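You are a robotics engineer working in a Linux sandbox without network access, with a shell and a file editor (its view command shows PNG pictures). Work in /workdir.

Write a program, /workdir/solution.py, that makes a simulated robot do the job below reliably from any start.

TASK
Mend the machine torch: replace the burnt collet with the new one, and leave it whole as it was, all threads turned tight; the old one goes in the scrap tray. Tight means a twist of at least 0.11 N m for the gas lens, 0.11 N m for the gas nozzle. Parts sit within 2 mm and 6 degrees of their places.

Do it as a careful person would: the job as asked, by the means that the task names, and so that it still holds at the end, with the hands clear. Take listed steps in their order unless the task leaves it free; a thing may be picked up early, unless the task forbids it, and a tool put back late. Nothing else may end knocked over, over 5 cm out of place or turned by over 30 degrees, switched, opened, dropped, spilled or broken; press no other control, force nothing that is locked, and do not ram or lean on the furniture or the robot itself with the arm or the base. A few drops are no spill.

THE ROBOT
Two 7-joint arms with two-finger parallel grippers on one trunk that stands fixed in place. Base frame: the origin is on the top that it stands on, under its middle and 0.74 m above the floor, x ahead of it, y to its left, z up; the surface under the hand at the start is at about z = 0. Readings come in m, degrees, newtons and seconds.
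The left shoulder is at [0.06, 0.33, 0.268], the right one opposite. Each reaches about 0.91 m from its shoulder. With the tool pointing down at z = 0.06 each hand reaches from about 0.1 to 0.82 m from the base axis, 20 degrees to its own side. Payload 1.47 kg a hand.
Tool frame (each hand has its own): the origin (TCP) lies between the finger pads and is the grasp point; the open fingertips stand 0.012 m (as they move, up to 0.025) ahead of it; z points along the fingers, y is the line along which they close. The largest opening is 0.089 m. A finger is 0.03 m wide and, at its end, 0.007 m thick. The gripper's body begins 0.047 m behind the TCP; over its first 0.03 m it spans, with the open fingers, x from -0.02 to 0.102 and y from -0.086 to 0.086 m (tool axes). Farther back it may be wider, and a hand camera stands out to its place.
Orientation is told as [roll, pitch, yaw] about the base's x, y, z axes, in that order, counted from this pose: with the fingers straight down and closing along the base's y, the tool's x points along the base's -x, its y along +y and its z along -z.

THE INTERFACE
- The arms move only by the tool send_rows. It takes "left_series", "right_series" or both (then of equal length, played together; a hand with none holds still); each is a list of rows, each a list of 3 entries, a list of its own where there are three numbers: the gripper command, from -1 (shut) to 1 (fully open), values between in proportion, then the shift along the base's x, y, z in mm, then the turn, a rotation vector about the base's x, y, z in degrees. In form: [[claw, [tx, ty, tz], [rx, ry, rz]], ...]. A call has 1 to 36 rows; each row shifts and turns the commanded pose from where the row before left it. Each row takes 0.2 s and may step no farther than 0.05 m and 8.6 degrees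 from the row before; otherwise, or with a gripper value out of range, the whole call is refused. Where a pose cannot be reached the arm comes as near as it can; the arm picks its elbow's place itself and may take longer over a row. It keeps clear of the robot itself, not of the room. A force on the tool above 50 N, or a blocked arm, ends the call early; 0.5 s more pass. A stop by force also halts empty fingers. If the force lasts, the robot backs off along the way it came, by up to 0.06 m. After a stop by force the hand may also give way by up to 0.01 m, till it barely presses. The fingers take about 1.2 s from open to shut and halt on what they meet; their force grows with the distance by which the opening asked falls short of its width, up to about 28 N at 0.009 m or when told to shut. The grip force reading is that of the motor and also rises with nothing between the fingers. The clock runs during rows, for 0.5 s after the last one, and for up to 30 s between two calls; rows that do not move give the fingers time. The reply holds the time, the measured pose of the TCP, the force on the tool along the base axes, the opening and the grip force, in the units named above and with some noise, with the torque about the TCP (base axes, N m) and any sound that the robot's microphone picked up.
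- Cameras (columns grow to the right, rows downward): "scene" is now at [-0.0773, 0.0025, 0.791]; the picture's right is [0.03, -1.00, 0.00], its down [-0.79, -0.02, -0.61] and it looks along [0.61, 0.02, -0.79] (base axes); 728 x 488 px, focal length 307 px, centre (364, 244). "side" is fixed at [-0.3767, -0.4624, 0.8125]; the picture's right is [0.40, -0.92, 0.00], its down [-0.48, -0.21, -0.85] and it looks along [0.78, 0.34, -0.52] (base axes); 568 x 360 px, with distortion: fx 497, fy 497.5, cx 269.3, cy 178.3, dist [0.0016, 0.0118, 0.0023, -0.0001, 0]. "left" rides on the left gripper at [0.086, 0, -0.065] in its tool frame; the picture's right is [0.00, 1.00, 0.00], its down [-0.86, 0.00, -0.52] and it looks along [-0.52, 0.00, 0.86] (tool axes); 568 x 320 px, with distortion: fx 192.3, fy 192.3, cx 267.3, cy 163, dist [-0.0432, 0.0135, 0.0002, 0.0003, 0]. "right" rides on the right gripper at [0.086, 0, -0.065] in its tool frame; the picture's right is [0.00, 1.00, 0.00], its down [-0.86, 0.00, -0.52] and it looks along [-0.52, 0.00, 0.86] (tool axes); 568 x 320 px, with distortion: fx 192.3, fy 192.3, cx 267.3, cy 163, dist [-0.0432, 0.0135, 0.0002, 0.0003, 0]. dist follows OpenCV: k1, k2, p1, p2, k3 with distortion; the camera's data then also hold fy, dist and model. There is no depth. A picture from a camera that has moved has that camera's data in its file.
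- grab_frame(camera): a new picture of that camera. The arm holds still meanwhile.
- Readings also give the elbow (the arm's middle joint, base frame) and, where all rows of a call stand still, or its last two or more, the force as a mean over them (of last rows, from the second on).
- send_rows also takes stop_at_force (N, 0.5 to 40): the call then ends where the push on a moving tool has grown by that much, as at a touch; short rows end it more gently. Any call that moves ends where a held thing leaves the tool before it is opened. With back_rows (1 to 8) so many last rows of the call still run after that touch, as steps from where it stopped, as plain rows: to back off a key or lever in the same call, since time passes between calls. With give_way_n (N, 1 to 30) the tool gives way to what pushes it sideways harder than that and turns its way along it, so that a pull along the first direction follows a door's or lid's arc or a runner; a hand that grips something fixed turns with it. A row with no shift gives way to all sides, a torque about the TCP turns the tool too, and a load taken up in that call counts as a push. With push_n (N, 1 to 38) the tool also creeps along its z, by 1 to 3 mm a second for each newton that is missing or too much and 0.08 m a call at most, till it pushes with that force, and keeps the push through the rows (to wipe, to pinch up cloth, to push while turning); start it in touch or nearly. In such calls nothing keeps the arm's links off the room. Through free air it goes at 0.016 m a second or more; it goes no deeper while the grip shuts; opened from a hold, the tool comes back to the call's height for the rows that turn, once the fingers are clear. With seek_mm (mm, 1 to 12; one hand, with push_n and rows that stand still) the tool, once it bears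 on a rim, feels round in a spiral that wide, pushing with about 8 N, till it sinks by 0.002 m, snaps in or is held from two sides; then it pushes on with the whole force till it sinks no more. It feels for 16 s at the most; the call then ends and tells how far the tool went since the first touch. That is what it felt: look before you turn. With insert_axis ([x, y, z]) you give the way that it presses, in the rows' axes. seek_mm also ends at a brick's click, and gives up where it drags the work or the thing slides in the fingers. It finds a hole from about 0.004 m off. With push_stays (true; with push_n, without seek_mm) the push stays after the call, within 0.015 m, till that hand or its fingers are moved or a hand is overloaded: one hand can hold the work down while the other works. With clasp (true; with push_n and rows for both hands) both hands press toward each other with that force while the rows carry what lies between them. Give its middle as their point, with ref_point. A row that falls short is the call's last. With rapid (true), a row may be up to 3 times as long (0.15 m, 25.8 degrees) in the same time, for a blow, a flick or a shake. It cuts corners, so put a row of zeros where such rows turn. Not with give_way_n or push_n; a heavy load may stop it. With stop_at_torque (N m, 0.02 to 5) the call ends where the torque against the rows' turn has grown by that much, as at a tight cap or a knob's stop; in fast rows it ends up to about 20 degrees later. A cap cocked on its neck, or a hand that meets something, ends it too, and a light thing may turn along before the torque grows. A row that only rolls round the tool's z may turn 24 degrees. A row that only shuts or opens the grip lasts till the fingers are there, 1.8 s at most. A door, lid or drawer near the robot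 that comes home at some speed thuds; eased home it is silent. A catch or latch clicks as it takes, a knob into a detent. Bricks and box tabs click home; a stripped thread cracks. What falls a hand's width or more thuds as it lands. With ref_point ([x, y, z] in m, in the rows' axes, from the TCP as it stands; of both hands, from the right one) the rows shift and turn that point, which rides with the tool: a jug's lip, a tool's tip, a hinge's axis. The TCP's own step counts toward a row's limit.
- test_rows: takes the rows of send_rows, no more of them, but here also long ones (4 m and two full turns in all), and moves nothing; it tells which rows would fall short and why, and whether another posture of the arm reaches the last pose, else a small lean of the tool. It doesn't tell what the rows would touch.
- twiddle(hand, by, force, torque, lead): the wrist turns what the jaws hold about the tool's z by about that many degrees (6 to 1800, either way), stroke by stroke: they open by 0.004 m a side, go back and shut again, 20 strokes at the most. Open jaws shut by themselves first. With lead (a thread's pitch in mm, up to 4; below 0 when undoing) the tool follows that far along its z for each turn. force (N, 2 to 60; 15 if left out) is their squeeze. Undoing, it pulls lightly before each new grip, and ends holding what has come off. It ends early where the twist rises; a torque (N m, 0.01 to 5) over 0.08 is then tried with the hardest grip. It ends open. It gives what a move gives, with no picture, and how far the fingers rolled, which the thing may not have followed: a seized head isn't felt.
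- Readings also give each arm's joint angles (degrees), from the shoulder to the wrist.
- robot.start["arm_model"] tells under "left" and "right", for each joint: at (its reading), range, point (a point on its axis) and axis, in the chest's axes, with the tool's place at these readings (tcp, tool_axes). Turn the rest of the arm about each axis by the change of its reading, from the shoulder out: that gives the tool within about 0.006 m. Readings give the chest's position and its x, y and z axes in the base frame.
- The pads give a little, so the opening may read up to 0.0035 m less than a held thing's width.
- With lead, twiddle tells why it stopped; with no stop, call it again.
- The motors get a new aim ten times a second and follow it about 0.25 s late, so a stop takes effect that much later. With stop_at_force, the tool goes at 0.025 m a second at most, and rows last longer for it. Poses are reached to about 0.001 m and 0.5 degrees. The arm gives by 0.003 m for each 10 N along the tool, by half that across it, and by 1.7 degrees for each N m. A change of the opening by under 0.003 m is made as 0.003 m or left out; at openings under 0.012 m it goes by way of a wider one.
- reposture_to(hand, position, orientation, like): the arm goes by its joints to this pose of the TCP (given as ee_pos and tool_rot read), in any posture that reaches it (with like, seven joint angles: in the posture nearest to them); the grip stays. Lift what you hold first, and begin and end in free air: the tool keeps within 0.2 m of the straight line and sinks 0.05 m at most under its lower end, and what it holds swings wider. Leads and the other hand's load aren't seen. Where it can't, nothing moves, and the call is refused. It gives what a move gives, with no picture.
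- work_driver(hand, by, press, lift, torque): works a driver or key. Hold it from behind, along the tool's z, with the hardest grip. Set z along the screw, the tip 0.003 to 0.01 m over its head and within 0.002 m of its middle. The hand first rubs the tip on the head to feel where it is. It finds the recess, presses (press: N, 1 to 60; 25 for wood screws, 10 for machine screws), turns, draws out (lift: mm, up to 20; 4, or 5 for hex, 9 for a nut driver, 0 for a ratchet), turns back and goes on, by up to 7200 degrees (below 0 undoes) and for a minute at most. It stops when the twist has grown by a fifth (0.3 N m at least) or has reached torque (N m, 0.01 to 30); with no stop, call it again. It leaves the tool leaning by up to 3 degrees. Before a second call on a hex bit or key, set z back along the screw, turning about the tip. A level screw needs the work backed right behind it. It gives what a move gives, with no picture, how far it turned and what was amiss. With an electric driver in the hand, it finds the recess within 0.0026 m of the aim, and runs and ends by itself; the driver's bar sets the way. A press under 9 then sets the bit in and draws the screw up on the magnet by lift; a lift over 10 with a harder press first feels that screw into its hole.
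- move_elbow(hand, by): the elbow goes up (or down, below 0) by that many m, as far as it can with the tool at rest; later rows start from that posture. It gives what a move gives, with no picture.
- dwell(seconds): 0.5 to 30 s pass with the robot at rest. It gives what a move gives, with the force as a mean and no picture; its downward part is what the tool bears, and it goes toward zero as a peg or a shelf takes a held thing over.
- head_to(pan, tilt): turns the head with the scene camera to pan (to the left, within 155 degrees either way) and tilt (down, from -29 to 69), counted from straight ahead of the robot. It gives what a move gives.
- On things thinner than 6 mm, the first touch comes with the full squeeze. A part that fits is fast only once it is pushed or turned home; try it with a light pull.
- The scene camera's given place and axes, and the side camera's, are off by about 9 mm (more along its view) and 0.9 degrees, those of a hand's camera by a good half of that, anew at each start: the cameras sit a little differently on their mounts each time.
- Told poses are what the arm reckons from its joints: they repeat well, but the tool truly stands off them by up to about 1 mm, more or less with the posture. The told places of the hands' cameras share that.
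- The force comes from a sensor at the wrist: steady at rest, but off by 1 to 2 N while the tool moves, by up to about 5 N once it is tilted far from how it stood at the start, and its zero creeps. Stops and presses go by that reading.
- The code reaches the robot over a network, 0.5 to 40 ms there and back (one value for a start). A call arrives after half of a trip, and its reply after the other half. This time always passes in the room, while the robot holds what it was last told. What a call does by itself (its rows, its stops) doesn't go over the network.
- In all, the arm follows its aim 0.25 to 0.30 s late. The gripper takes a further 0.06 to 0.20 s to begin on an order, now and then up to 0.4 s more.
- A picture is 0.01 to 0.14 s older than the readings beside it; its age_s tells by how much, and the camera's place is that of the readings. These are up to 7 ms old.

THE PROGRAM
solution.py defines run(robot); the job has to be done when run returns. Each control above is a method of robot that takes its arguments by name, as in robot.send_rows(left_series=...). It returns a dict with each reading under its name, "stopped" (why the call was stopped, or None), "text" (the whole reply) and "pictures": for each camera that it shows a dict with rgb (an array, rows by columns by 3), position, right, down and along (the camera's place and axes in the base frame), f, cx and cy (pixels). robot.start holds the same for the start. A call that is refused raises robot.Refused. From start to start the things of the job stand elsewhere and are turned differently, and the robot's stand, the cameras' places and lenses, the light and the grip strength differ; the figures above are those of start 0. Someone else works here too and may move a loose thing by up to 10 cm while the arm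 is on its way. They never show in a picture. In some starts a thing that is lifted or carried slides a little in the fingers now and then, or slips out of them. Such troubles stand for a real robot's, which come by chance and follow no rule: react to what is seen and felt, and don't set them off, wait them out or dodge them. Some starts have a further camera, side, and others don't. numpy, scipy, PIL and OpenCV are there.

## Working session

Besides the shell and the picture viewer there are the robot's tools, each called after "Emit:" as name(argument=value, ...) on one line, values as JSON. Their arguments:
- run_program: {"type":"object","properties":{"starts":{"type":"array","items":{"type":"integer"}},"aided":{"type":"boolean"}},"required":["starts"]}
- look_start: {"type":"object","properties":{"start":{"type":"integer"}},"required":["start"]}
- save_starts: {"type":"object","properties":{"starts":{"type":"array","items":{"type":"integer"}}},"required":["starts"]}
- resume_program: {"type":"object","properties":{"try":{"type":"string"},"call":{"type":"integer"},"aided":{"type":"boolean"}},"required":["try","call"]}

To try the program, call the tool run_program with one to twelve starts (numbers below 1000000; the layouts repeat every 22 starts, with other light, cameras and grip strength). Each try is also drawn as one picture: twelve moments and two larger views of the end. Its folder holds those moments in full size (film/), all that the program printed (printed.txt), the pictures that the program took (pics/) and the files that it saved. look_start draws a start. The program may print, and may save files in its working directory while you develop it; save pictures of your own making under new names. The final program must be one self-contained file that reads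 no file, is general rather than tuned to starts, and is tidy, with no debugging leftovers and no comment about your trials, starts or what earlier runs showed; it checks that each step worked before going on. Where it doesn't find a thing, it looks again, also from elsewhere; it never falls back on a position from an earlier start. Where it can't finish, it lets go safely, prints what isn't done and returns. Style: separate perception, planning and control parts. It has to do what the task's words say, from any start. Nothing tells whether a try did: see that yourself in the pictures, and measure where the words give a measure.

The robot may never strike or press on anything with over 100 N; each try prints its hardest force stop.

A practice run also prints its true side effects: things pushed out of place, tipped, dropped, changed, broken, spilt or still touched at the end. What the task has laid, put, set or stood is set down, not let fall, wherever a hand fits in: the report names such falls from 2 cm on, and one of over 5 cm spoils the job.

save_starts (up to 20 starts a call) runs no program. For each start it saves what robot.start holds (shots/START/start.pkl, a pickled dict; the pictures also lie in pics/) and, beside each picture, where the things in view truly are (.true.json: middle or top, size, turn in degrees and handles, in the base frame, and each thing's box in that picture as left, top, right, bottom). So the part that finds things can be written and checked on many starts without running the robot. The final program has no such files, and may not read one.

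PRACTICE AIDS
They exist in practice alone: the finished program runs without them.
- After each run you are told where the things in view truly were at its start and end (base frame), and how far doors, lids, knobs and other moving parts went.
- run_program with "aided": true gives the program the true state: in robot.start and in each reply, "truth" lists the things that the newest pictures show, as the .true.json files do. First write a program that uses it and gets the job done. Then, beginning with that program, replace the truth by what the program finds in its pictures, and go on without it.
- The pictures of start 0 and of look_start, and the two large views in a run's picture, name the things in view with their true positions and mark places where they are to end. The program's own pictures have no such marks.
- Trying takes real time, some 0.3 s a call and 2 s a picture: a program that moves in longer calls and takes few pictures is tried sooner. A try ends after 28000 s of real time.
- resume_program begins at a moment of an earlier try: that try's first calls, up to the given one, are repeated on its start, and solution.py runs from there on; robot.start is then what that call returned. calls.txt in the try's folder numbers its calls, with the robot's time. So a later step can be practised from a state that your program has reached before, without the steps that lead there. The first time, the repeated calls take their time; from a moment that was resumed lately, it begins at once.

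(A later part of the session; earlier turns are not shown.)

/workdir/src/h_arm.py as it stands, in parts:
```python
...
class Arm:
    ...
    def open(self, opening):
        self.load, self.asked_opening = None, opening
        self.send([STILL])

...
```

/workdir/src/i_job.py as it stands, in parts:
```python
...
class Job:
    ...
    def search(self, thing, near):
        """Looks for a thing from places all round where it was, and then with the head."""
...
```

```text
truly, at the end (base frame, m): insulator ring middle [0.513, 0.265, 0.088], turned 45.0 degrees; new collet middle [0.513, 0.265, 0.102], turned 144.0 degrees; wire guide middle [0.536, 0.289, 0.12], turned 46.0 degrees; gas nozzle middle [0.513, 0.265, 0.118], turned 52.0 degrees; burnt collet middle [0.298, 0.194, 0.02], turned 17.0 degrees; scrap top [0.298, 0.193, 0.004], turned 33.0 degrees; leaflet middle [0.463, 0.548, 0.133], turned 35.0 degrees
5.0 ttilt 0 cpu 0.1
      l approach/move/follow 2 t 530.7 p [0.5999, 0.181, 0.1019] e [-0.1  0.2 -0.4] r [0.0, 0.1, 166.4] F [0.7, 0.2, 0.2] Tz 0.0 w 0.0559 j [8, 25, 7, 105, -4, 49, 4] 
      l pick/feel/follow 15 t 534.2 p [0.5994, 0.1812, 0.0343] e [-0.6  0.4 -0.2] r [0.0, 0.1, 166.4] F [0.3, 0.2, 0.4] Tz -0.01 w 0.0559 j [9, 32, 6, 106, -5, 41, 5] 
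      l transfer/pick/shut_on 1 t 535.6 p [0.5995, 0.1811, 0.0345] e [-0.5  0.3  0. ] r [0.0, 0.1, 166.4] F [0.2, -0.1, 0.3] Tz -0.01 w 0.036 j [9, 32, 6, 106, -5, 41, 5] 
      l pick/feel/follow 4 t 536.9 p [0.5999, 0.1807, 0.0492] e [-0.1 -0.1 -0.3] r [0.0, 0.1, 166.4] F [0.3, 0.2, -1.1] Tz 0.0 w 0.036 j [9, 30, 6, 106, -5, 42, 5] 
      l carry/travel/follow 18 t 541.1 p [0.5463, 0.2988, 0.1471] e [-0.   0.3 -0.2] r [0.0, 0.0, -134.0] F [0.5, -0.2, -0.8] Tz -0.02 w 0.036 j [5, 8, -1, 120, 0, 51, 49] 
   v039 left carry
   * check_grip None wire guide at [0.5469 0.2988 0.1068] yaw 46.0 lean 0.8 ERR [1.6 1.2 0.9] tyaw 46.0 ttilt 0 cpu 0.2
   * refine True torch at [0.5135 0.2648 0.    ] yaw 45.6 lean 0.0 ERR [ 0.5 -0.2] cpu 0.1
      l insert/move/follow 2 t 542.4 p [0.5455, 0.2975, 0.1534] e [ 0.2 -0.4  0.1] r [-0.2, 0.8, -134.1] F [0.2, 0.0, -0.4] Tz -0.01 w 0.036 j [5, 7, -1, 120, 0, 51, 50] 
      l insert/move/follow 2 t 543.3 p [0.5455, 0.2977, 0.1469] e [ 0.2 -0.2 -0.4] r [-0.2, 0.8, -134.1] F [0.3, -0.1, -0.6] Tz -0.01 w 0.036 j [5, 8, -1, 120, 0, 50, 50] 
      l insert/feel/follow 9 t 545.4 p [0.5459, 0.2983, 0.1265] e [ 0.6  0.4 -0. ] r [-0.2, 0.8, -134.1] F [0.7, 0.6, 1.1] Tz -0.01 w 0.036 j [5, 10, -1, 122, 0, 47, 50] stopped in row 8 (left hand): the force on the tool changed by as much as was asked; the commanded pose now lies on the row's line, as far along as the tool got
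      l transfer/put/open 1 t 546.6 p [0.5457, 0.2981, 0.1262] e [ 0.4  0.2 -0.3] r [-0.2, 0.8, -134.1] F [0.7, -0.2, 0.3] Tz 0.0 w 0.0559 j [5, 10, -1, 122, 0, 47, 50] 
      l put/move/follow 4 t 547.9 p [0.5453, 0.2976, 0.1909] e [-0.  -0.3 -0.4] r [-0.1, 0.8, -134.1] F [0.3, 0.2, 0.1] Tz -0.01 w 0.0559 j [5, 5, -1, 117, 0, 57, 50] 
   v040 left put
Done: fit the wire guide.
      l free_hand/move/follow 3 t 549.1 p [0.5451, 0.2978, 0.2414] e [-0.2 -0.1  0.1] r [-0.1, 0.8, -134.1] F [0.5, -0.1, 0.0] Tz 0.0 w 0.0559 j [5, 2, -1, 112, 0, 65, 50] 
      l rest/travel/follow 18 t 553.3 p [0.1995, 0.6289, 0.4181] e [-0.   0.  -0.1] r [-0.2, 0.1, 155.3] F [0.3, 0.0, 0.0] Tz 0.0 w 0.0559 j [0, -39, -39, 108, -24, 102, -61]

start 415: the program ran to its end; ended at 632 s after 384 calls; force stops 0; side effects: none; picture: runs/022_start415/film.png
truly, at the start (base frame, m): insulator ring middle [0.225, -0.1, 0.088], turned -90.0 degrees; new collet middle [0.351, 0.199, 0.016], turned -153.0 degrees; pointed tungsten electrode middle [0.225, -0.1, 0.118], turned -90.0 degrees; wire guide middle [0.225, -0.134, 0.12], turned -90.0 degrees; gas lens middle [0.225, -0.1, 0.112], turned -90.0 degrees; gas nozzle middle [0.225, -0.1, 0.118], turned -90.0 degrees; scrap top [0.35, 0.11, 0.004], turned -90.0 degrees; leaflet middle [0.538, -0.045, 0.133], turned -96.0 degrees; scrap tray middle [0.35, 0.11, 0.013], turned -90.0 degrees; spares holder middle [0.23, 0.09, 0.015], turned -90.0 degrees
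truly, at the end (base frame, m): insulator ring middle [0.225, -0.1, 0.088], turned -90.0 degrees; new collet middle [0.225, -0.1, 0.102], turned 171.0 degrees; wire guide middle [0.225, -0.134, 0.12], turned -91.0 degrees; gas nozzle middle [0.225, -0.1, 0.118], turned -82.0 degrees; burnt collet middle [0.351, 0.11, 0.02], turned -98.0 degrees; scrap top [0.35, 0.11, 0.004], turned -90.0 degrees
0.2] r [-0.1, -0.3, -136.2] F [-0.2, -0.5, 0.1] Tz -0.01 w 0.056 j [-61, 38, 100, 144, -48, 55, 30] 
      r pick/feel/follow 15 t 612.3 p [0.3458, -0.1015, 0.0347] e [0.1 0.2 0.2] r [-0.1, -0.3, -136.2] F [-0.5, -0.5, 0.1] Tz 0.0 w 0.056 j [-47, 35, 80, 145, -56, 43, 35] 
      r transfer/pick/shut_on 1 t 613.7 p [0.3457, -0.1014, 0.0347] e [0.  0.3 0.2] r [-0.1, -0.2, -136.2] F [-0.4, -0.5, 0.1] Tz 0.0 w 0.036 j [-47, 35, 80, 145, -56, 43, 35] 
      r pick/feel/follow 4 t 615.1 p [0.3459, -0.1021, 0.0498] e [ 0.2 -0.4  0.3] r [-0.1, -0.3, -136.2] F [-0.4, -0.3, -0.6] Tz -0.01 w 0.036 j [-51, 35, 85, 146, -53, 45, 33] 
      r carry/travel/follow 16 t 618.9 p [0.2236, -0.1462, 0.1476] e [-0.4  0.2 -0.1] r [0.2, -0.1, -90.5] F [-0.1, -0.3, -0.6] Tz -0.01 w 0.036 j [-75, 66, 127, 161, -48, 78, 0] 
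   v042 right carry
   * check_grip None wire guide at [ 0.2237 -0.1465  0.1129] yaw -90.5 lean 0.2 ERR [-0.3 -0.9 -0.2] tyaw -91.0 ttilt 0 cpu 0.1
   * refine True torch at [ 0.2256 -0.0997  0.    ] yaw -90.7 lean 0.0 ERR [0.6 0.3] cpu 0.1
      r insert/move/follow 2 t 620.1 p [0.2249, -0.147, 0.1474] e [-0.1 -0.6 -0.3] r [0.1, -0.1, -90.5] F [-0.2, -0.2, -0.4] Tz -0.01 w 0.036 j [-75, 66, 127, 161, -48, 78, 0] 
      r insert/move/follow 2 t 621.1 p [0.2247, -0.1469, 0.1423] e [-0.3 -0.5  0.6] r [0.1, -0.1, -90.5] F [-0.5, -0.1, -0.7] Tz -0.01 w 0.036 j [-75, 66, 126, 162, -49, 77, 0] 
      r insert/feel/follow 8 t 623.1 p [0.2249, -0.1464, 0.1196] e [-0.1  0.  -0. ] r [0.1, -0.1, -90.5] F [-0.6, -0.6, 0.9] Tz 0.0 w 0.036 j [-76, 64, 122, 164, -52, 73, 0] stopped in row 8 (right hand): the force on the tool changed by as much as was asked; the commanded pose now lies on the row's line, as far along as the tool got
      r transfer/put/open 1 t 624.3 p [0.2249, -0.1464, 0.1195] e [-0.1  0.  -0.1] r [0.1, -0.1, -90.5] F [-0.3, -0.1, 0.1] Tz -0.01 w 0.0557 j [-76, 64, 122, 164, -52, 73, 0] 
      r put/move/follow 4 t 625.7 p [0.2251, -0.1467, 0.1914] e [ 0.1 -0.3  0.1] r [0.1, -0.1, -90.5] F [-0.1, -0.2, 0.0] Tz -0.02 w 0.0557 j [-74, 67, 134, 156, -42, 84, 0] 
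   v043 right put
Done: fit the wire guide.
      r free_hand/move/follow 3 t 626.9 p [0.225, -0.1465, 0.2417] e [-0.  -0.1  0.4] r [0.1, 0.0, -90.5] F [-0.6, -0.2, 0.0] Tz -0.01 w 0.0557 j [-72, 67, 140, 149, -36, 91, 0] 
      r rest/travel/follow 18 t 631.6 p [0.1991, -0.6292, 0.4184] e [-0.2 -0.1  0.5] r [-0.2, -0.1, -154.7] F [-0.4, 0.3, 0.1] Tz -0.01 w 0.0557 j [-133, 70, 142, 103, -49, 130, -30]

start 396: the program ran to its end; ended at 552 s after 295 calls; force stops 0; side effects: none; picture: runs/022_start396/film.png
truly, at the start (base frame, m): insulator ring middle [0.6, -0.075, 0.088], turned 0.0 degrees; new collet middle [0.429, -0.155, 0.016], turned -41.0 degrees; wire guide middle [0.634, -0.075, 0.12], turned 0.0 degrees; gas nozzle middle [0.6, -0.075, 0.118], turned 0.0 degrees; scrap top [0.39, 0.05, 0.004], turned 0.0 degrees; slotted block middle [0.4, -0.225, 0.014], turned 9.0 degrees; leaflet middle [0.598, 0.224, 0.133], turned 1.0 degrees; scrap tray middle [0.39, 0.05, 0.013], turned 0.0 degrees; spares holder middle [0.41, -0.07, 0.015], turned 0.0 degrees
truly, at the end (base frame, m): insulator ring middle [0.6, -0.075, 0.088], turned 0.0 degrees; new collet middle [0.6, -0.075, 0.102], turned -131.0 degrees; wire guide middle [0.633, -0.075, 0.12], turned 0.0 degrees; gas nozzle middle [0.6, -0.075, 0.118], turned 6.0 degrees; scrap top [0.39, 0.05, 0.004], turned 0.0 degrees
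29, 0.0345] e [-0.4 -0.4  0. ] r [0.0, 0.0, -166.6] F [0.1, -0.1, 0.4] Tz 0.0 w 0.0361 j [0, 32, 15, 107, -12, 41, 9] 
      r pick/feel/follow 4 t 528.4 p [0.5989, -0.1921, 0.0492] e [-0.1  0.4 -0.3] r [0.1, 0.0, -166.6] F [0.1, 0.2, -0.6] Tz -0.03 w 0.0361 j [0, 30, 15, 107, -11, 43, 8] 
      r carry/travel/follow 15 t 532.0 p [0.647, -0.0739, 0.1472] e [-0.   0.1 -0.2] r [0.0, -0.2, 179.4] F [0.0, 0.1, -0.7] Tz -0.02 w 0.0361 j [12, 38, 15, 76, -10, 66, 29] 
   v039 right carry
   * check_grip None wire guide at [ 0.6473 -0.0737  0.1128] yaw -0.6 lean 0.2 ERR [ 0.9  1.4 -0.3] tyaw 0.0 ttilt 0 cpu 0.1
   * refine True torch at [ 0.5995 -0.073   0.    ] yaw -0.6 lean 0.0 ERR [-0.5  2. ] cpu 0.1
      r insert/move/follow 2 t 533.3 p [0.6459, -0.0737, 0.1471] e [-0.1  0.  -0.3] r [0.0, -0.2, 179.4] F [-0.3, -0.1, -0.5] Tz -0.02 w 0.0361 j [12, 38, 15, 76, -10, 66, 29] 
      r insert/move/follow 2 t 534.3 p [0.6458, -0.0737, 0.1411] e [-0.2  0.  -0.3] r [0.0, -0.2, 179.4] F [-0.1, 0.2, -0.7] Tz 0.0 w 0.0361 j [12, 39, 15, 77, -10, 65, 30] 
      r insert/feel/follow 9 t 536.0 p [0.6466, -0.074, 0.1276] e [ 0.6 -0.3 -0. ] r [0.1, -0.2, 179.4] F [1.3, 0.1, -0.8] Tz -0.01 w 0.0361 j [12, 39, 15, 78, -10, 63, 30] stopped in row 6 (right hand): the force on the tool changed by as much as was asked; the commanded pose now lies on the row's line, as far along as the tool got
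      r put/insert/seek 2 t 542.3 p [0.6462, -0.0743, 0.1196] e [0. 0. 0.] r [-0.3, 0.6, 179.5] F [1.4, 0.7, 0.9] Tz -0.01 w 0.0361 j [12, 39, 14, 80, -10, 60, 30] the right tool went since the first touch: [-0.0002, -0.0005, 0.0002] | stopped in row 2 (right hand): it sank and bears again, or is held from two sides; the commanded pose is now the measured one
      r transfer/put/open 1 t 543.9 p [0.6461, -0.0742, 0.1195] e [-0.1  0.1 -0.1] r [-0.3, 0.6, 179.5] F [0.0, 0.1, 0.1] Tz -0.01 w 0.0557 j [12, 39, 14, 80, -10, 60, 30] 
      r put/move/follow 4 t 545.2 p [0.6462, -0.0746, 0.1917] e [ 0.  -0.3  0.4] r [-0.3, 0.6, 179.5] F [0.1, 0.2, 0.1] Tz -0.01 w 0.0557 j [13, 36, 15, 74, -9, 70, 29] 
   v040 right put
Done: fit the wire guide.
      r free_hand/move/follow 3 t 546.5 p [0.6458, -0.0743, 0.2413] e [-0.4  0.   0. ] r [-0.3, 0.6, 179.5] F [0.2, 0.3, 0.3] Tz -0.01 w 0.0557 j [13, 35, 15, 67, -8, 78, 28] 
      r rest/travel/follow 24 t 551.9 p [0.1995, -0.6291, 0.4185] e [-0.2 -0.   0.3] r [-0.1, -0.2, -155.0] F [0.1, 0.2, -0.1] Tz -0.01 w 0.0557 j [-13, -33, -32, 109, -17, 99, -69]

start 399: the program ran to its end; ended at 634 s after 348 calls; force stops 0; side effects: none; picture: runs/022_start399/film.png
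truly, at the start (base frame, m): insulator ring middle [0.65, -0.025, 0.088], turned 0.0 degrees; new collet middle [0.608, 0.09, 0.016], turned -17.0 degrees; wire guide middle [0.684, -0.025, 0.12], turned 0.0 degrees; gas nozzle middle [0.65, -0.025, 0.118], turned 0.0 degrees; scrap top [0.44, 0.1, 0.004], turned 0.0 degrees; slotted block middle [0.45, -0.175, 0.014], turned 9.0 degrees; spares holder middle [0.46, -0.02, 0.015], turned 0.0 degrees; scrap tray middle [0.44, 0.1, 0.013], turned 0.0 degrees
truly, at the end (base frame, m): new collet middle [0.65, -0.025, 0.102], turned -1.0 degrees; wire guide middle [0.684, -0.025, 0.12], turned 0.0 degrees; gas nozzle middle [0.65, -0.025, 0.118], turned 0.0 degrees; scrap top [0.44, 0.1, 0.004], turned 0.0 degrees
ollow 2 t 610.4 p [0.6946, -0.1346, 0.1017] e [-0.1 -0.4 -0.2] r [0.1, 10.0, -162.8] F [-0.4, -0.1, 0.0] Tz 0.0 w 0.056 j [6, 38, 13, 87, -11, 45, 6] 
      r pick/feel/follow 15 t 614.0 p [0.6946, -0.1342, 0.0351] e [-0.1  0.   0.1] r [0.1, 10.0, -162.8] F [-0.4, -0.2, -0.2] Tz 0.01 w 0.056 j [7, 45, 11, 88, -13, 37, 8] 
      r transfer/pick/shut_on 1 t 615.9 p [0.6945, -0.1342, 0.035] e [-0.2  0.   0. ] r [0.1, 10.1, -162.8] F [-0.6, -0.1, 0.2] Tz -0.01 w 0.036 j [7, 45, 11, 88, -13, 37, 8] 
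      r pick/feel/follow 4 t 617.2 p [0.6947, -0.1343, 0.0502] e [-0.  -0.1  0.2] r [0.1, 10.0, -162.8] F [-0.3, -0.5, -0.9] Tz -0.01 w 0.036 j [7, 43, 12, 88, -12, 39, 7] 
      r carry/travel/follow 15 t 620.8 p [0.6925, -0.0253, 0.1486] e [-0.4 -0.2  0.5] r [-0.1, 10.1, 179.9] F [-0.4, -0.2, -0.8] Tz 0.0 w 0.036 j [19, 45, 11, 68, -14, 59, 34] 
   v045 right carry
   * check_grip None wire guide at [ 0.6969 -0.0251  0.1135] yaw -0.1 lean 0.1 ERR [ 0.3 -0.2  0.4] tyaw 0.0 ttilt 0 cpu 0.1
   * refine True torch at [ 0.6501 -0.0251  0.    ] yaw -0.2 lean 0.0 cpu 0.1
      r insert/move/follow 2 t 622.1 p [0.6926, -0.0249, 0.1481] e [-0.2  0.5  0. ] r [-0.1, 10.1, 179.9] F [-0.5, -0.3, -0.7] Tz 0.01 w 0.036 j [19, 45, 11, 68, -14, 59, 34] 
      r insert/move/follow 2 t 623.0 p [0.6932, -0.0261, 0.1426] e [ 0.4 -0.7  0.5] r [-0.1, 10.1, 179.8] F [-0.3, -0.4, -0.7] Tz 0.01 w 0.036 j [19, 45, 11, 68, -14, 58, 34] 
      r insert/feel/follow 8 t 625.1 p [0.6931, -0.0251, 0.1201] e [ 0.3  0.3 -0. ] r [0.0, 10.1, 179.9] F [-1.0, -0.4, 0.4] Tz 0.0 w 0.036 j [20, 46, 10, 69, -15, 55, 34] stopped in row 8 (right hand): the force on the tool changed by as much as was asked; the commanded pose now lies on the row's line, as far along as the tool got
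      r transfer/put/open 1 t 626.3 p [0.693, -0.0251, 0.12] e [ 0.2  0.3 -0.1] r [0.0, 10.1, 179.9] F [-0.5, -0.3, -0.1] Tz 0.0 w 0.0556 j [20, 46, 10, 69, -15, 55, 34] 
      r put/move/follow 4 t 627.7 p [0.6933, -0.025, 0.1912] e [0.5 0.4 0.3] r [-0.1, 10.1, 179.9] F [-0.5, -0.4, -0.2] Tz 0.01 w 0.0556 j [20, 43, 11, 63, -13, 65, 33] 
   v046 right put
Done: fit the wire guide.
      r free_hand/move/follow 3 t 628.9 p [0.693, -0.0254, 0.241] e [0.2 0.  0.1] r [0.0, 10.1, 179.9] F [-0.5, -0.1, -0.3] Tz 0.0 w 0.0556 j [21, 43, 11, 55, -13, 73, 31] 
      r rest/travel/follow 25 t 634.5 p [0.1996, -0.6293, 0.4179] e [-0.1 -0.2 -0. ] r [0.0, 0.2, -155.0] F [-0.5, -0.2, -0.1] Tz -0.01 w 0.0556 j [-9, -35, -35, 109, -19, 100, -68]

start 400: the program ran to its end; ended at 541 s after 302 calls; force stops 0; side effects: none; picture: runs/022_start400/film.png
truly, at the start (base frame, m): new collet middle [0.614, 0.036, 0.016], turned -58.0 degrees; wire guide middle [0.684, -0.075, 0.12], turned 0.0 degrees; gas nozzle middle [0.65, -0.075, 0.118], turned 0.0 degrees; scrap top [0.44, 0.05, 0.004], turned 0.0 degrees; scrap tray middle [0.44, 0.05, 0.013], turned 0.0 degrees; slotted block middle [0.45, -0.225, 0.014], turned 9.0 degrees; spares holder middle [0.46, -0.07, 0.015], turned 0.0 degrees
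truly, at the end (base frame, m): new collet middle [0.65, -0.075, 0.102], turned -35.0 degrees; wire guide middle [0.684, -0.075, 0.12], turned 1.0 degrees; gas nozzle middle [0.65, -0.075, 0.118], turned 9.0 degrees; burnt collet middle [0.441, 0.05, 0.02], turned 17.0 degrees; scrap top [0.44, 0.05, 0.004], turned 0.0 degrees
     r approach/move/follow 2 t 517.3 p [0.65, -0.197, 0.1025] e [ 0.1 -0.1  0.2] r [-0.1, 0.3, -164.9] F [0.4, -0.2, 0.2] Tz -0.01 w 0.0561 j [-1, 34, 17, 92, -11, 55, 4] 
      r pick/feel/follow 15 t 520.9 p [0.6499, -0.1969, 0.0343] e [ 0.   0.  -0.2] r [0.0, 0.3, -164.9] F [0.1, -0.3, 0.4] Tz 0.0 w 0.0561 j [0, 40, 15, 94, -13, 47, 6] 
      r transfer/pick/shut_on 1 t 522.5 p [0.65, -0.1969, 0.0345] e [0.1 0.  0. ] r [0.0, 0.3, -164.9] F [0.0, -0.3, 0.4] Tz -0.01 w 0.036 j [0, 40, 15, 94, -13, 47, 6] 
      r pick/feel/follow 4 t 523.9 p [0.6498, -0.1971, 0.0495] e [-0.1 -0.2  0. ] r [-0.1, 0.3, -164.9] F [-0.1, 0.0, -1.0] Tz -0.01 w 0.036 j [0, 39, 16, 93, -13, 48, 5] 
      r carry/travel/follow 15 t 527.5 p [0.6967, -0.0768, 0.1472] e [ 0.  -0.3 -0.1] r [0.1, 0.1, -179.4] F [0.2, -0.4, -0.5] Tz 0.0 w 0.036 j [14, 50, 14, 56, -11, 74, 26] 
   v039 right carry
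   * check_grip None wire guide at [ 0.6967 -0.077   0.1129] yaw 0.6 lean 0.1 ERR [ 0.1 -1.1 -0.2] tyaw 1.0 ttilt 0 cpu 0.1
   * refine True torch at [ 0.6493 -0.0768  0.    ] yaw 0.3 lean 0.0 cpu 0.1
      r insert/move/follow 2 t 528.7 p [0.6967, -0.0767, 0.1473] e [ 0.4 -0.3  0. ] r [0.1, 0.1, -179.4] F [0.1, -0.3, -0.5] Tz 0.0 w 0.036 j [14, 50, 14, 56, -11, 74, 26] 
      r insert/move/follow 2 t 529.7 p [0.6965, -0.0764, 0.141] e [ 0.2  0.  -0.3] r [0.1, 0.1, -179.4] F [0.0, -0.2, -0.4] Tz -0.01 w 0.036 j [14, 51, 14, 56, -11, 73, 26] 
      r insert/feel/follow 8 t 531.8 p [0.6967, -0.076, 0.1195] e [ 0.4  0.4 -0. ] r [0.1, 0.1, -179.4] F [-0.1, -0.5, 0.8] Tz 0.0 w 0.036 j [14, 51, 13, 58, -11, 70, 26] stopped in row 8 (right hand): the force on the tool changed by as much as was asked; the commanded pose now lies on the row's line, as far along as the tool got
      r transfer/put/open 1 t 533.0 p [0.6967, -0.0759, 0.1194] e [ 0.4  0.5 -0.1] r [0.1, 0.1, -179.4] F [0.1, -0.3, 0.3] Tz 0.0 w 0.0555 j [14, 51, 13, 58, -11, 70, 26] 
      r put/move/follow 4 t 534.3 p [0.6922, -0.0778, 0.1914] e [0.5 0.5 0.1] r [0.1, 0.1, -179.4] F [-0.1, -0.1, -0.1] Tz 0.0 w 0.0555 j [15, 48, 13, 52, -10, 79, 25] 
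   v040 right put
Done: fit the wire guide.
      r free_hand/move/follow 3 t 535.5 p [0.6781, -0.0836, 0.2419] e [0.3 0.3 0.6] r [0.1, 0.2, -179.4] F [0.3, -0.2, 0.2] Tz -0.01 w 0.0555 j [14, 44, 14, 51, -9, 85, 25] 
      r rest/travel/follow 24 t 540.9 p [0.1994, -0.6285, 0.418] e [-0.1  0.6  0.2] r [0.0, 0.2, -154.7] F [0.1, -0.2, 0.1] Tz -0.01 w 0.0555 j [-17, -32, -31, 109, -16, 98, -72]

start 402: the program ran to its end; ended at 526 s after 293 calls; force stops 0; side effects: none; picture: runs/022_start402/film.png
truly, at the start (base frame, m): insulator ring middle [0.65, -0.025, 0.088], turned 0.0 degrees; new collet middle [0.603, 0.129, 0.016], turned 155.0 degrees; wire guide middle [0.684, -0.025, 0.12], turned 0.0 degrees; gas nozzle middle [0.65, -0.025, 0.118], turned 0.0 degrees; scrap top [0.477, 0.068, 0.004], turned -178.0 degrees; slotted block middle [0.45, -0.175, 0.014], turned 9.0 degrees; spares holder middle [0.46, -0.02, 0.015], turned 0.0 degrees; scrap tray middle [0.477, 0.068, 0.013], turned -178.0 degrees
truly, at the end (base frame, m): insulator ring middle [0.65, -0.025, 0.088], turned 0.0 degrees; new collet middle [0.65, -0.025, 0.102], turned 143.0 degrees; wire guide middle [0.684, -0.025, 0.12], turned 0.0 degrees; gas nozzle middle [0.65, -0.025, 0.118], turned -15.0 degrees; scrap top [0.477, 0.068, 0.004], turned -178.0 degrees
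0.1458, 0.102] e [-0.5 -0.2  0.1] r [0.1, 9.9, -164.9] F [-0.1, -0.1, 0.4] Tz 0.0 w 0.0559 j [1, 30, 18, 102, -14, 39, 12] 
      r pick/feel/follow 15 t 506.6 p [0.6445, -0.145, 0.0355] e [-0.3  0.6  0.5] r [0.1, 9.9, -164.9] F [0.1, -0.4, 0.6] Tz 0.01 w 0.0564 j [3, 37, 15, 103, -17, 32, 14] 
      r transfer/pick/shut_on 1 t 508.0 p [0.6446, -0.145, 0.0357] e [-0.2  0.6  0.7] r [0.1, 9.9, -164.9] F [0.4, 0.0, 0.4] Tz -0.01 w 0.0361 j [3, 37, 15, 103, -17, 32, 14] 
      r pick/feel/follow 4 t 509.3 p [0.6443, -0.1459, 0.0498] e [-0.5 -0.3 -0.2] r [0.1, 9.9, -164.9] F [-0.2, -0.2, -0.5] Tz -0.01 w 0.0361 j [3, 35, 15, 103, -16, 33, 13] 
      r carry/travel/follow 15 t 512.9 p [0.6912, -0.0253, 0.1484] e [-0.7 -0.2 -0.1] r [0.0, 10.1, -180.0] F [0.2, 0.1, -0.7] Tz -0.01 w 0.0361 j [18, 44, 13, 68, -16, 59, 35] 
   v039 right carry
   * check_grip None wire guide at [ 0.6956 -0.0258  0.1129] yaw -0.0 lean 0.1 ERR [ 0.   0.2 -0.2] tyaw 0.0 ttilt 0 cpu 0.1
   * refine True torch at [ 0.649  -0.0249  0.    ] yaw -0.1 lean 0.0 ERR [-1.   0.1] cpu 0.1
      r insert/move/follow 2 t 514.1 p [0.6914, -0.0241, 0.1483] e [-0.2  0.5 -0.2] r [0.0, 10.1, -180.0] F [0.0, 0.0, -0.1] Tz -0.01 w 0.0361 j [18, 45, 13, 68, -16, 59, 35] 
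      r insert/move/follow 2 t 515.0 p [0.6912, -0.0243, 0.1429] e [-0.4  0.3  0.4] r [0.0, 10.1, -180.0] F [0.2, 0.0, -0.4] Tz 0.0 w 0.0361 j [18, 45, 13, 68, -16, 58, 35] 
      r insert/feel/follow 9 t 517.3 p [0.6915, -0.0247, 0.1206] e [-0.1 -0.1 -0. ] r [0.0, 10.1, -180.0] F [-0.1, -0.4, 1.0] Tz 0.0 w 0.0361 j [18, 46, 13, 70, -17, 56, 35] stopped in row 9 (right hand): the force on the tool changed by as much as was asked; the commanded pose now lies on the row's line, as far along as the tool got
      r transfer/put/open 1 t 518.4 p [0.6915, -0.0247, 0.1205] e [-0.1 -0.1 -0.1] r [0.0, 10.0, -180.0] F [0.4, -0.3, 0.5] Tz 0.01 w 0.0557 j [18, 46, 13, 70, -17, 56, 35] 
      r put/move/follow 4 t 519.7 p [0.6911, -0.0248, 0.1911] e [-0.5 -0.2  0.2] r [0.0, 10.1, -180.0] F [-0.2, 0.2, 0.5] Tz -0.02 w 0.0557 j [19, 43, 13, 63, -15, 65, 33] 
   v040 right put
Done: fit the wire guide.
      r free_hand/move/follow 3 t 520.9 p [0.6912, -0.0244, 0.2415] e [-0.4  0.2  0.6] r [0.0, 10.1, -180.0] F [0.2, 0.1, 0.4] Tz -0.02 w 0.0557 j [20, 43, 13, 55, -14, 73, 32] 
      r rest/travel/follow 25 t 526.5 p [0.1992, -0.6289, 0.4175] e [-0.3  0.3 -0.4] r [-0.1, 0.1, -154.7] F [0.1, 0.0, 0.3] Tz -0.01 w 0.0557 j [-11, -34, -34, 109, -18, 99, -69]
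```

```bash
cd /workdir
for d in runs/022_*; do echo "== $d $(grep -c ^Done $d/printed.txt)"; grep -E "Trying|Stopped|While|MOVED|MISSES|False|search|seek" $d/printed.txt | cut -c1-200; done
```

```text
== runs/022_start396 10
      r put/insert/seek 2 t 353.7 p [0.6011, -0.0736, 0.1342] e [0. 0. 0.] r [0.1, 0.8, -152.8] F [-4.6, -1.5, 10.2] Tz -0.02 w 0.0216 j [-2, 34, 35, 92, -22, 59, 11] the right tool went since the fir
      r put/insert/seek 2 t 542.3 p [0.6462, -0.0743, 0.1196] e [0. 0. 0.] r [-0.3, 0.6, 179.5] F [1.4, 0.7, 0.9] Tz -0.01 w 0.0361 j [12, 39, 14, 80, -10, 60, 30] the right tool went since the first 
== runs/022_start398 10
      r put/insert/seek 2 t 298.8 p [0.2244, -0.1004, 0.1331] e [0. 0. 0.] r [1.2, 3.6, -119.0] F [0.3, -0.1, 0.4] Tz 0.01 w 0.0127 j [26, -37, 30, 163, 23, 48, -24] the right tool went since the firs
      r put/insert/seek 2 t 352.8 p [0.2253, -0.1003, 0.1335] e [0. 0. 0.] r [0.0, 0.3, -119.9] F [0.1, 0.1, 0.2] Tz 0.0 w 0.0215 j [25, -34, 30, 160, 21, 51, -22] the right tool went since the first 
== runs/022_start399 10
Trying again, since the gas nozzle has left the fingers.
      r search/travel/follow 19 t 150.3 p [0.6365, -0.0315, 0.2798] e [-0.5  0.1 -0.2] r [0.0, 0.1, -152.6] F [-0.1, -0.1, 0.0] Tz 0.0 w 0.016 j [15, 41, 24, 51, -16, 89, 6] 
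   v012 right search
      r search/travel/follow 17 t 154.3 p [0.5755, 0.0663, 0.2801] e [ 0.1 -0.3  0.1] r [-0.2, -0.1, 117.5] F [-0.2, 0.0, 0.1] Tz 0.01 w 0.016 j [30, 40, 13, 51, -8, 88, 103] 
   v013 right search
      r put/insert/seek 2 t 421.0 p [0.6502, -0.0256, 0.1338] e [0. 0. 0.] r [0.0, -0.1, -149.7] F [-0.5, -0.6, 0.9] Tz -0.01 w 0.022 j [10, 47, 28, 67, -21, 69, 7] the right tool went since the first
Trying again, since the wire guide has left the fingers.
      r search/travel/follow 7 t 595.2 p [0.6452, -0.1457, 0.2803] e [ 0.4 -0.4  0.3] r [0.2, -0.1, -162.4] F [-0.5, -0.3, -0.2] Tz 0.0 w 0.016 j [8, 29, 14, 69, -7, 82, 3] 
   v042 right search
      r search/travel/follow 17 t 599.2 p [0.6087, -0.0308, 0.28] e [0.1 0.1 0. ] r [0.1, 0.0, 107.6] F [-0.4, 0.0, 0.1] Tz 0.01 w 0.016 j [27, 32, 2, 64, -1, 83, 101] 
   v043 right search
== runs/022_start400 10
== runs/022_start401 10
      r put/insert/seek 2 t 346.5 p [0.2251, -0.101, 0.1341] e [0. 0. 0.] r [0.1, -0.4, -119.8] F [-1.4, 0.7, 0.7] Tz 0.0 w 0.0218 j [33, -32, 21, 160, 14, 50, -17] the right tool went since the first
== runs/022_start402 10
== runs/022_start405 10
   * MISSES gas lens at [ 0.4767 -0.2724 -0.    ] yaw -59.9 lean 0.0 ERR [-0.3 -0.4 -0. ] tyaw -40.0 ttilt 0
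   * find_loose False gas lens at [ 0.4767 -0.2724 -0.    ] yaw -59.9 lean 0.0 ERR [-0.3 -0.4 -0. ] tyaw -40.0 ttilt 0 cpu 0.0
      r put/insert/seek 2 t 301.2 p [0.4048, -0.3712, 0.1328] e [0. 0. 0.] r [0.4, 4.5, -179.4] F [-0.1, -0.5, 0.1] Tz 0.0 w 0.0119 j [-2, -18, -4, 154, -1, 40, -6] the right tool went since the first
      r put/insert/seek 2 t 466.9 p [0.4051, -0.3712, 0.1309] e [0. 0. 0.] r [0.5, -0.5, 179.4] F [-6.2, -5.0, 7.9] Tz -0.02 w 0.0347 j [0, -14, -5, 149, -2, 45, -3] the right tool went since the firs
== runs/022_start410 10
   MOVED gas nozzle [0.365, -0.022, 0.027] [0.418, -0.071, 0.027] -42.0 0
      r put/insert/seek 2 t 302.1 p [0.2242, -0.101, 0.1326] e [0. 0. 0.] r [0.7, 2.0, -120.1] F [0.8, -0.1, 0.8] Tz 0.0 w 0.0127 j [6, -47, 50, 160, 41, 58, -37] the right tool went since the first t
   * MISSES gas nozzle at [ 0.3651 -0.0216  0.    ] yaw -60.4 lean 0.0 ERR [-52.9  49.4  -0. ] tyaw -42.0 ttilt 0
      r put/insert/seek 2 t 550.5 p [0.2251, -0.1478, 0.1195] e [0. 0. 0.] r [-0.4, 0.1, -90.4] F [-2.4, -0.4, 9.0] Tz -0.02 w 0.0359 j [16, -44, 34, 167, 29, 55, -64] the right tool went since the fi
== runs/022_start411 10
      l put/insert/seek 2 t 333.2 p [0.6021, 0.0746, 0.1329] e [0. 0. 0.] r [0.1, -2.3, 150.3] F [-0.1, -0.1, 0.9] Tz -0.01 w 0.0121 j [61, 42, -49, 87, 33, 68, -23] the left tool went since the first
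== runs/022_start412 10
      l put/insert/seek 2 t 324.7 p [0.6458, -0.0227, 0.1333] e [0. 0. 0.] r [-0.1, 8.7, 148.6] F [0.1, -0.7, 1.0] Tz 0.01 w 0.0129 j [58, 48, -41, 74, 35, 59, -18] the left tool went since the first 
      r put/insert/seek 2 t 492.6 p [0.6507, -0.025, 0.1312] e [0. 0. 0.] r [0.0, 0.7, -150.5] F [-0.5, -0.3, 1.4] Tz -0.02 w 0.0356 j [11, 46, 25, 69, -19, 67, 7] the right tool went since the first 
== runs/022_start413 10
      l put/insert/seek 2 t 348.5 p [0.5125, 0.2651, 0.134] e [0. 0. 0.] r [0.1, 0.0, 165.0] F [0.6, 0.7, 1.2] Tz -0.03 w 0.0219 j [1, 4, 6, 127, 0, 47, -6] the left tool went since the first touch: [
== runs/022_start415 10
      r put/insert/seek 2 t 302.0 p [0.2235, -0.1036, 0.1397] e [0. 0. 0.] r [-0.7, 8.1, -120.9] F [0.3, 0.5, 0.5] Tz 0.0 w 0.0119 j [-84, 52, 134, 165, -42, 55, 26] the right tool went since the firs
      r put/insert/seek 2 t 310.6 p [0.2227, -0.1044, 0.1408] e [0. 0. 0.] r [-0.1, 9.9, -120.8] F [0.3, 0.6, 0.4] Tz 0.0 w 0.0119 j [-85, 54, 134, 166, -45, 55, 27] the right tool went since the firs
      r put/insert/seek 2 t 319.5 p [0.2225, -0.1042, 0.1404] e [0. 0. 0.] r [-0.1, 10.2, -120.9] F [0.3, 0.1, 0.0] Tz 0.0 w 0.0119 j [-85, 55, 134, 167, -45, 55, 28] the right tool went since the fir
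```

```bash
cd /workdir && cat > dev/tq.py <<'E'
import sys,re,glob,os
for d in sorted(glob.glob('/workdir/runs/'+sys.argv[1]+'*')):
    f=d+'/log.txt' if os.path.exists(d+'/log.txt') else d+'/printed.txt'
    cur=[]
    for l in open(f):
        if 'tighten/roll' in l: cur.append(re.search(r'Tz (\S+)',l).group(1))
        elif 'screw_on/roll' in l: cur.append('|S' if 'stopped' in l else '|')
        elif l.startswith('Done: screw'): print(d[-8:],l.split()[4],' '.join(cur)); cur=[]
E
python3 dev/tq.py 022
```

```text
start396 lens | | | | |S 0.07 0.12 0.12 0.0 0.01 0.0 |S 0.29 0.32
start396 nozzle | | | | |S 0.52 0.57
start398 lens | | | | |S 0.2 0.21 0.2 0.17 0.18 0.45 0.3
start398 nozzle | | | | |S 0.06 0.1 0.34 0.15 0.5 0.45
start399 lens | | | | |S 0.13 0.02 0.19 0.17 0.19 0.15 0.38 0.33
start399 nozzle | | | | |S 0.19 0.16 0.3 0.23 0.43 0.35
start400 lens | | | | |S 0.09 0.09 0.13 0.12 0.11 0.15 0.16 0.17 -0.01 0.01 0.01 0.01 |S 0.33 0.28
start400 nozzle | | | | |S 0.18 0.23 0.23 0.31 0.32
start401 lens | | | | |S 0.11 0.1 0.14 0.0 0.01 0.01 -0.02 |S 0.21 0.21 0.18 0.15 0.12 0.12 0.09 0.04 0.06 0.2 0.3 0.4
start401 nozzle | | | | |S 0.32 0.32
start402 lens | | | | |S 0.16 0.15 0.18 0.17 0.19 0.19 0.32 0.26
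start402 nozzle | | | | |S 0.05 0.21 0.14 0.36 0.22 0.51 0.4
start405 lens | | | | |S 0.0 0.08 0.1 0.1 0.11 0.13 0.14 0.14 0.2 0.19 0.17 0.17 0.28 0.39
start405 nozzle | | | | |S 0.11 0.12 0.22 0.03 0.32 0.35
start410 lens | | | | |S 0.06 0.08 0.09 0.11 0.14 0.15 0.01 0.14 0.17 0.16 0.2 0.27 0.23 0.38 0.29
start410 nozzle | | | | |S 0.28 0.46
start411 lens | | | | |S 0.13 0.09 0.14 0.16 0.18 0.17 0.17 0.23 0.32 0.36
start411 nozzle | | | | |S 0.12 0.18 0.27 0.24 0.46 0.36
start412 lens | | | | |S 0.08 0.09 0.11 0.11 0.14 0.15 0.17 0.16 0.17 -0.03 -0.01 -0.02 |S 0.34 0.34
start412 nozzle | | | | |S 0.14 0.18 0.17 0.29 0.24 0.42 0.37
start413 lens | | | | |S 0.04 0.07 0.08 0.09 0.12 0.07 0.12 0.14 0.14 0.18 0.17 0.18 0.19 0.23 0.36 0.24 0.27 0.21 0.26 0.21 |S 0.18 0.3 0.41
start413 nozzle | | | | |S -0.01 0.13 0.12 0.19 0.12 0.28 0.36
start415 lens | | | | |S 0.1 0.1 0.09 0.15 0.15 0.16 0.17 0.15 0.12 0.11 0.09 0.05 0.19 0.18 0.16 0.01 0.0 -0.04 |S 0.11 0.19 0.0 -0.02 0.01 0.16 |S 0.08 0.03 -0.02 -0.02 |S -0.04 0.01 -0.03 0.06 |S 0.03 0.17 -0.02 -0.03 |S 0.0 0.0 -0.01 0.0 |S 0.18 0.17 0.01 0.01 -0.02 0.24 0.2 0.4 0.33
start415 nozzle | | | | |S -0.13 0.14 0.24 0.22 0.31 0.45
```

```bash
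cd /workdir && grep -B9 -A14 "Trying again" runs/022_start399/printed.txt | cut -c1-330
```

```text
      r pick/unscrew/roll 16 t 128.8 p [0.651, -0.0261, 0.1311] e [ 0.7 -1.4  0.5] r [0.2, -0.3, -42.5] F [2.0, -1.9, -0.4] Tz 0.0 w 0.0352 j [2, 52, 42, 67, -34, 72, -94] 
      r unscrew/rewind/open 1 t 130.0 p [0.6501, -0.0246, 0.1308] e [-0.2  0.1  0.2] r [0.2, -0.3, -42.5] F [-0.3, 0.0, 0.0] Tz 0.0 w 0.0504 j [2, 51, 42, 67, -34, 72, -94] 
      r unscrew/rewind/roll 11 t 132.7 p [0.6496, -0.025, 0.1304] e [-0.7 -0.3 -0.2] r [0.2, 0.1, 97.1] F [-0.3, -0.1, 0.0] Tz 0.0 w 0.0504 j [23, 44, 6, 68, -4, 67, 112] 
      r rewind/move/follow 2 t 133.7 p [0.6497, -0.0249, 0.1306] e [-0.6 -0.2 -0. ] r [0.2, 0.1, 97.2] F [-0.2, -0.1, 0.0] Tz 0.0 w 0.0504 j [23, 44, 6, 68, -4, 67, 112] 
      r unscrew/rewind/shut_on 1 t 135.1 p [0.6504, -0.0249, 0.1307] e [ 0.1 -0.2  0.1] r [0.1, 0.0, 97.2] F [2.2, 0.6, -0.1] Tz 0.01 w 0.0356 j [23, 44, 6, 68, -4, 67, 112] 
      r pick/unscrew/roll 16 t 138.8 p [0.6504, -0.0254, 0.1313] e [ 0.1 -0.7 -0.2] r [0.0, -0.4, -42.2] F [1.5, -2.1, -0.6] Tz 0.01 w 0.0356 j [2, 51, 42, 67, -34, 72, -94] 
      r pick/unscrew/resists_pull 2 t 139.8 p [0.6505, -0.0254, 0.1313] e [ 0.2 -0.7 -0.2] r [0.0, -0.4, -42.2] F [1.5, -2.2, -0.6] Tz 0.01 w 0.0356 j [2, 51, 42, 67, -34, 72, -94] 
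      r pick/unscrew/resists_pull 3 t 140.9 p [0.6497, -0.0247, 0.1347] e [-0.6 -0.   0.2] r [0.0, -0.2, -42.4] F [-0.3, -0.4, -0.8] Tz -0.02 w 0.0356 j [2, 51, 42, 67, -33, 73, -94] 
      r pick/feel/follow 14 t 143.6 p [0.6507, -0.0244, 0.19] e [0. 0. 0.] r [0.1, -0.3, -42.4] F [0.0, -0.2, 0.3] Tz 0.0 w 0.0 j [4, 49, 42, 60, -31, 80, -96] stopped in row 12 (right hand): the held thing left the tool; the commanded pose is now the measured one
Trying again, since the gas nozzle has left the fingers.
      r recover/free_hand/open 1 t 144.8 p [0.6505, -0.0244, 0.1901] e [-0.2  0.   0.1] r [0.0, -0.2, -42.4] F [-0.2, -0.2, 0.0] Tz 0.01 w 0.016 j [4, 49, 42, 60, -31, 80, -96] 
      r free_hand/move/follow 3 t 145.9 p [0.6501, -0.0242, 0.2395] e [-0.6  0.2 -0.5] r [0.1, -0.2, -42.4] F [-0.3, 0.0, 0.0] Tz 0.0 w 0.016 j [7, 49, 42, 51, -30, 88, -98] 
      r search/travel/follow 19 t 150.3 p [0.6365, -0.0315, 0.2798] e [-0.5  0.1 -0.2] r [0.0, 0.1, -152.6] F [-0.1, -0.1, 0.0] Tz 0.0 w 0.016 j [15, 41, 24, 51, -16, 89, 6] 
   v012 right search
      r search/travel/follow 17 t 154.3 p [0.5755, 0.0663, 0.2801] e [ 0.1 -0.3  0.1] r [-0.2, -0.1, 117.5] F [-0.2, 0.0, 0.1] Tz 0.01 w 0.016 j [30, 40, 13, 51, -8, 88, 103] 
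   v013 right search
   * find_anywhere True gas nozzle at [ 0.6503 -0.0247  0.091 ] yaw -0.6 lean 0.0 ERR [ 0.3  0.3 -4. ] tyaw 118.0 ttilt 0 cpu 0.0
      r pick/approach/open 1 t 155.8 p [0.5754, 0.0663, 0.2801] e [ 0.  -0.3  0.1] r [-0.2, -0.1, 117.5] F [-0.3, -0.1, 0.1] Tz 0.01 w 0.056 j [30, 40, 13, 51, -8, 88, 103] 
      r approach/travel/follow 17 t 159.7 p [0.65, -0.0249, 0.1808] e [-0.3 -0.2 -0.7] r [0.0, -0.1, -150.6] F [-0.2, 0.0, 0.0] Tz 0.01 w 0.056 j [11, 45, 27, 62, -20, 76, 7] 
   v014 right approach
   * refine True torch at [ 0.6496 -0.0252  0.    ] yaw -0.7 lean 0.0 ERR [-0.4 -0.2] cpu 0.1
      r approach/move/follow 2 t 160.9 p [0.6498, -0.0249, 0.1778] e [0.2 0.3 0.3] r [0.0, 0.0, -150.6] F [-0.5, -0.3, -0.1] Tz 0.0 w 0.056 j [11, 45, 27, 63, -20, 75, 7] 
      r pick/feel/follow 12 t 163.9 p [0.6496, -0.0249, 0.1263] e [ 0.   0.3 -0.2] r [0.0, -0.1, -150.6] F [-0.3, -0.3, 0.1] Tz 0.0 w 0.056 j [11, 47, 26, 68, -20, 68, 8] 
      r transfer/pick/shut_on 1 t 165.2 p [0.65, -0.0258, 0.1266] e [ 0.4 -0.6  0.1] r [0.1, 0.0, -150.7] F [0.8, -2.3, 0.4] Tz -0.01 w 0.036 j [11, 47, 26, 68, -20, 68, 8] 
--
      r pick/approach/open 1 t 576.7 p [0.6504, -0.0257, 0.1809] e [-0.5  0.3 -0.6] r [-0.3, 0.4, 102.3] F [-0.4, -0.4, -0.3] Tz 0.01 w 0.0564 j [25, 42, 2, 63, -2, 73, 106] 
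      r approach/travel/follow 21 t 581.5 p [0.6455, -0.1462, 0.106] e [-0.1  0.1 -0.1] r [0.1, 9.9, -165.0] F [-0.5, -0.4, 0.1] Tz 0.01 w 0.0564 j [6, 29, 12, 102, -10, 39, 9] 
   v041 right approach
   * refine True wire guide at [ 0.6498 -0.1446 -0.    ] yaw 14.6 lean 0.0 ERR [ 0.7  0.3 -0.1] tyaw 15.0 ttilt 0 cpu 0.1
      r approach/move/follow 2 t 582.7 p [0.6457, -0.1452, 0.1021] e [-0.   0.4  0.2] r [0.1, 10.0, -165.0] F [-0.5, -0.3, 0.2] Tz 0.0 w 0.0564 j [6, 29, 12, 102, -10, 39, 9] 
      r pick/feel/follow 15 t 586.2 p [0.6454, -0.1455, 0.0348] e [-0.3  0.1 -0.2] r [0.1, 10.0, -165.0] F [-0.7, -0.4, 0.0] Tz 0.0 w 0.0564 j [7, 36, 10, 103, -12, 31, 11] 
      r transfer/pick/shut_on 1 t 588.0 p [0.6454, -0.1456, 0.0348] e [-0.3  0.  -0.2] r [0.1, 10.0, -165.0] F [-0.4, -0.6, 0.1] Tz 0.0 w 0.036 j [7, 36, 10, 103, -12, 31, 11] 
      r pick/feel/follow 4 t 589.4 p [0.6455, -0.1458, 0.0501] e [-0.2 -0.2  0.1] r [0.1, 9.9, -165.0] F [-0.5, -0.4, -0.9] Tz 0.0 w 0.036 j [7, 34, 11, 103, -12, 33, 10] 
      r carry/travel/follow 15 t 590.9 p [0.6448, -0.1453, 0.1915] e [0. 0. 0.] r [0.1, 9.9, -165.0] F [-0.4, -0.2, -0.4] Tz 0.0 w 0.0 j [6, 22, 13, 96, -7, 51, 7] stopped in row 5 (right hand): the held thing left the tool; the commanded pose is now the measured one
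Trying again, since the wire guide has left the fingers.
      r recover/free_hand/open 1 t 592.0 p [0.645, -0.1452, 0.1917] e [0.2 0.1 0.2] r [0.1, 10.0, -165.0] F [-0.3, 0.0, -0.1] Tz 0.0 w 0.016 j [6, 22, 13, 96, -7, 51, 7] 
      r free_hand/move/follow 3 t 593.2 p [0.6445, -0.1451, 0.2419] e [-0.3  0.2  0.4] r [0.1, 10.0, -165.0] F [-0.3, -0.5, -0.1] Tz 0.01 w 0.016 j [6, 20, 14, 91, -6, 58, 6] 
      r search/travel/follow 7 t 595.2 p [0.6452, -0.1457, 0.2803] e [ 0.4 -0.4  0.3] r [0.2, -0.1, -162.4] F [-0.5, -0.3, -0.2] Tz 0.0 w 0.016 j [8, 29, 14, 69, -7, 82, 3] 
   v042 right search
      r search/travel/follow 17 t 599.2 p [0.6087, -0.0308, 0.28] e [0.1 0.1 0. ] r [0.1, 0.0, 107.6] F [-0.4, 0.0, 0.1] Tz 0.01 w 0.016 j [27, 32, 2, 64, -1, 83, 101] 
   v043 right search
   * find_anywhere True wire guide at [ 0.6986 -0.1337 -0.    ] yaw 15.9 lean 0.0 ERR [ 0.6 -0.2 -0.1] tyaw 18.0 ttilt 0 cpu 4.5
      r pick/approach/open 1 t 605.1 p [0.6087, -0.0308, 0.2801] e [0.1 0.1 0.1] r [0.1, 0.0, 107.6] F [-0.2, -0.2, -0.1] Tz 0.01 w 0.056 j [27, 32, 2, 64, -1, 83, 101] 
      r approach/travel/follow 18 t 609.3 p [0.6943, -0.1345, 0.1059] e [-0.2  0.4 -0.2] r [0.1, 10.0, -164.1] F [-0.6, -0.3, -0.2] Tz 0.0 w 0.056 j [7, 38, 13, 86, -11, 45, 8] 
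   v044 right approach
   * refine True wire guide at [ 0.6988 -0.133  -0.    ] yaw 17.2 lean 0.0 ERR [ 0.8  0.3 -0.1] tyaw 18.0 ttilt 0 cpu 0.1
      r approach/move/follow 2 t 610.4 p [0.6946, -0.1346, 0.1017] e [-0.1 -0.4 -0.2] r [0.1, 10.0, -162.8] F [-0.4, -0.1, 0.0] Tz 0.0 w 0.056 j [6, 38, 13, 87, -11, 45, 6] 
      r pick/feel/follow 15 t 614.0 p [0.6946, -0.1342, 0.0351] e [-0.1  0.   0.1] r [0.1, 10.0, -162.8] F [-0.4, -0.2, -0.2] Tz 0.01 w 0.056 j [7, 45, 11, 88, -13, 37, 8] 
      r transfer/pick/shut_on 1 t 615.9 p [0.6945, -0.1342, 0.035] e [-0.2  0.   0. ] r [0.1, 10.1, -162.8] F [-0.6, -0.1, 0.2] Tz -0.01 w 0.036 j [7, 45, 11, 88, -13, 37, 8] 
```

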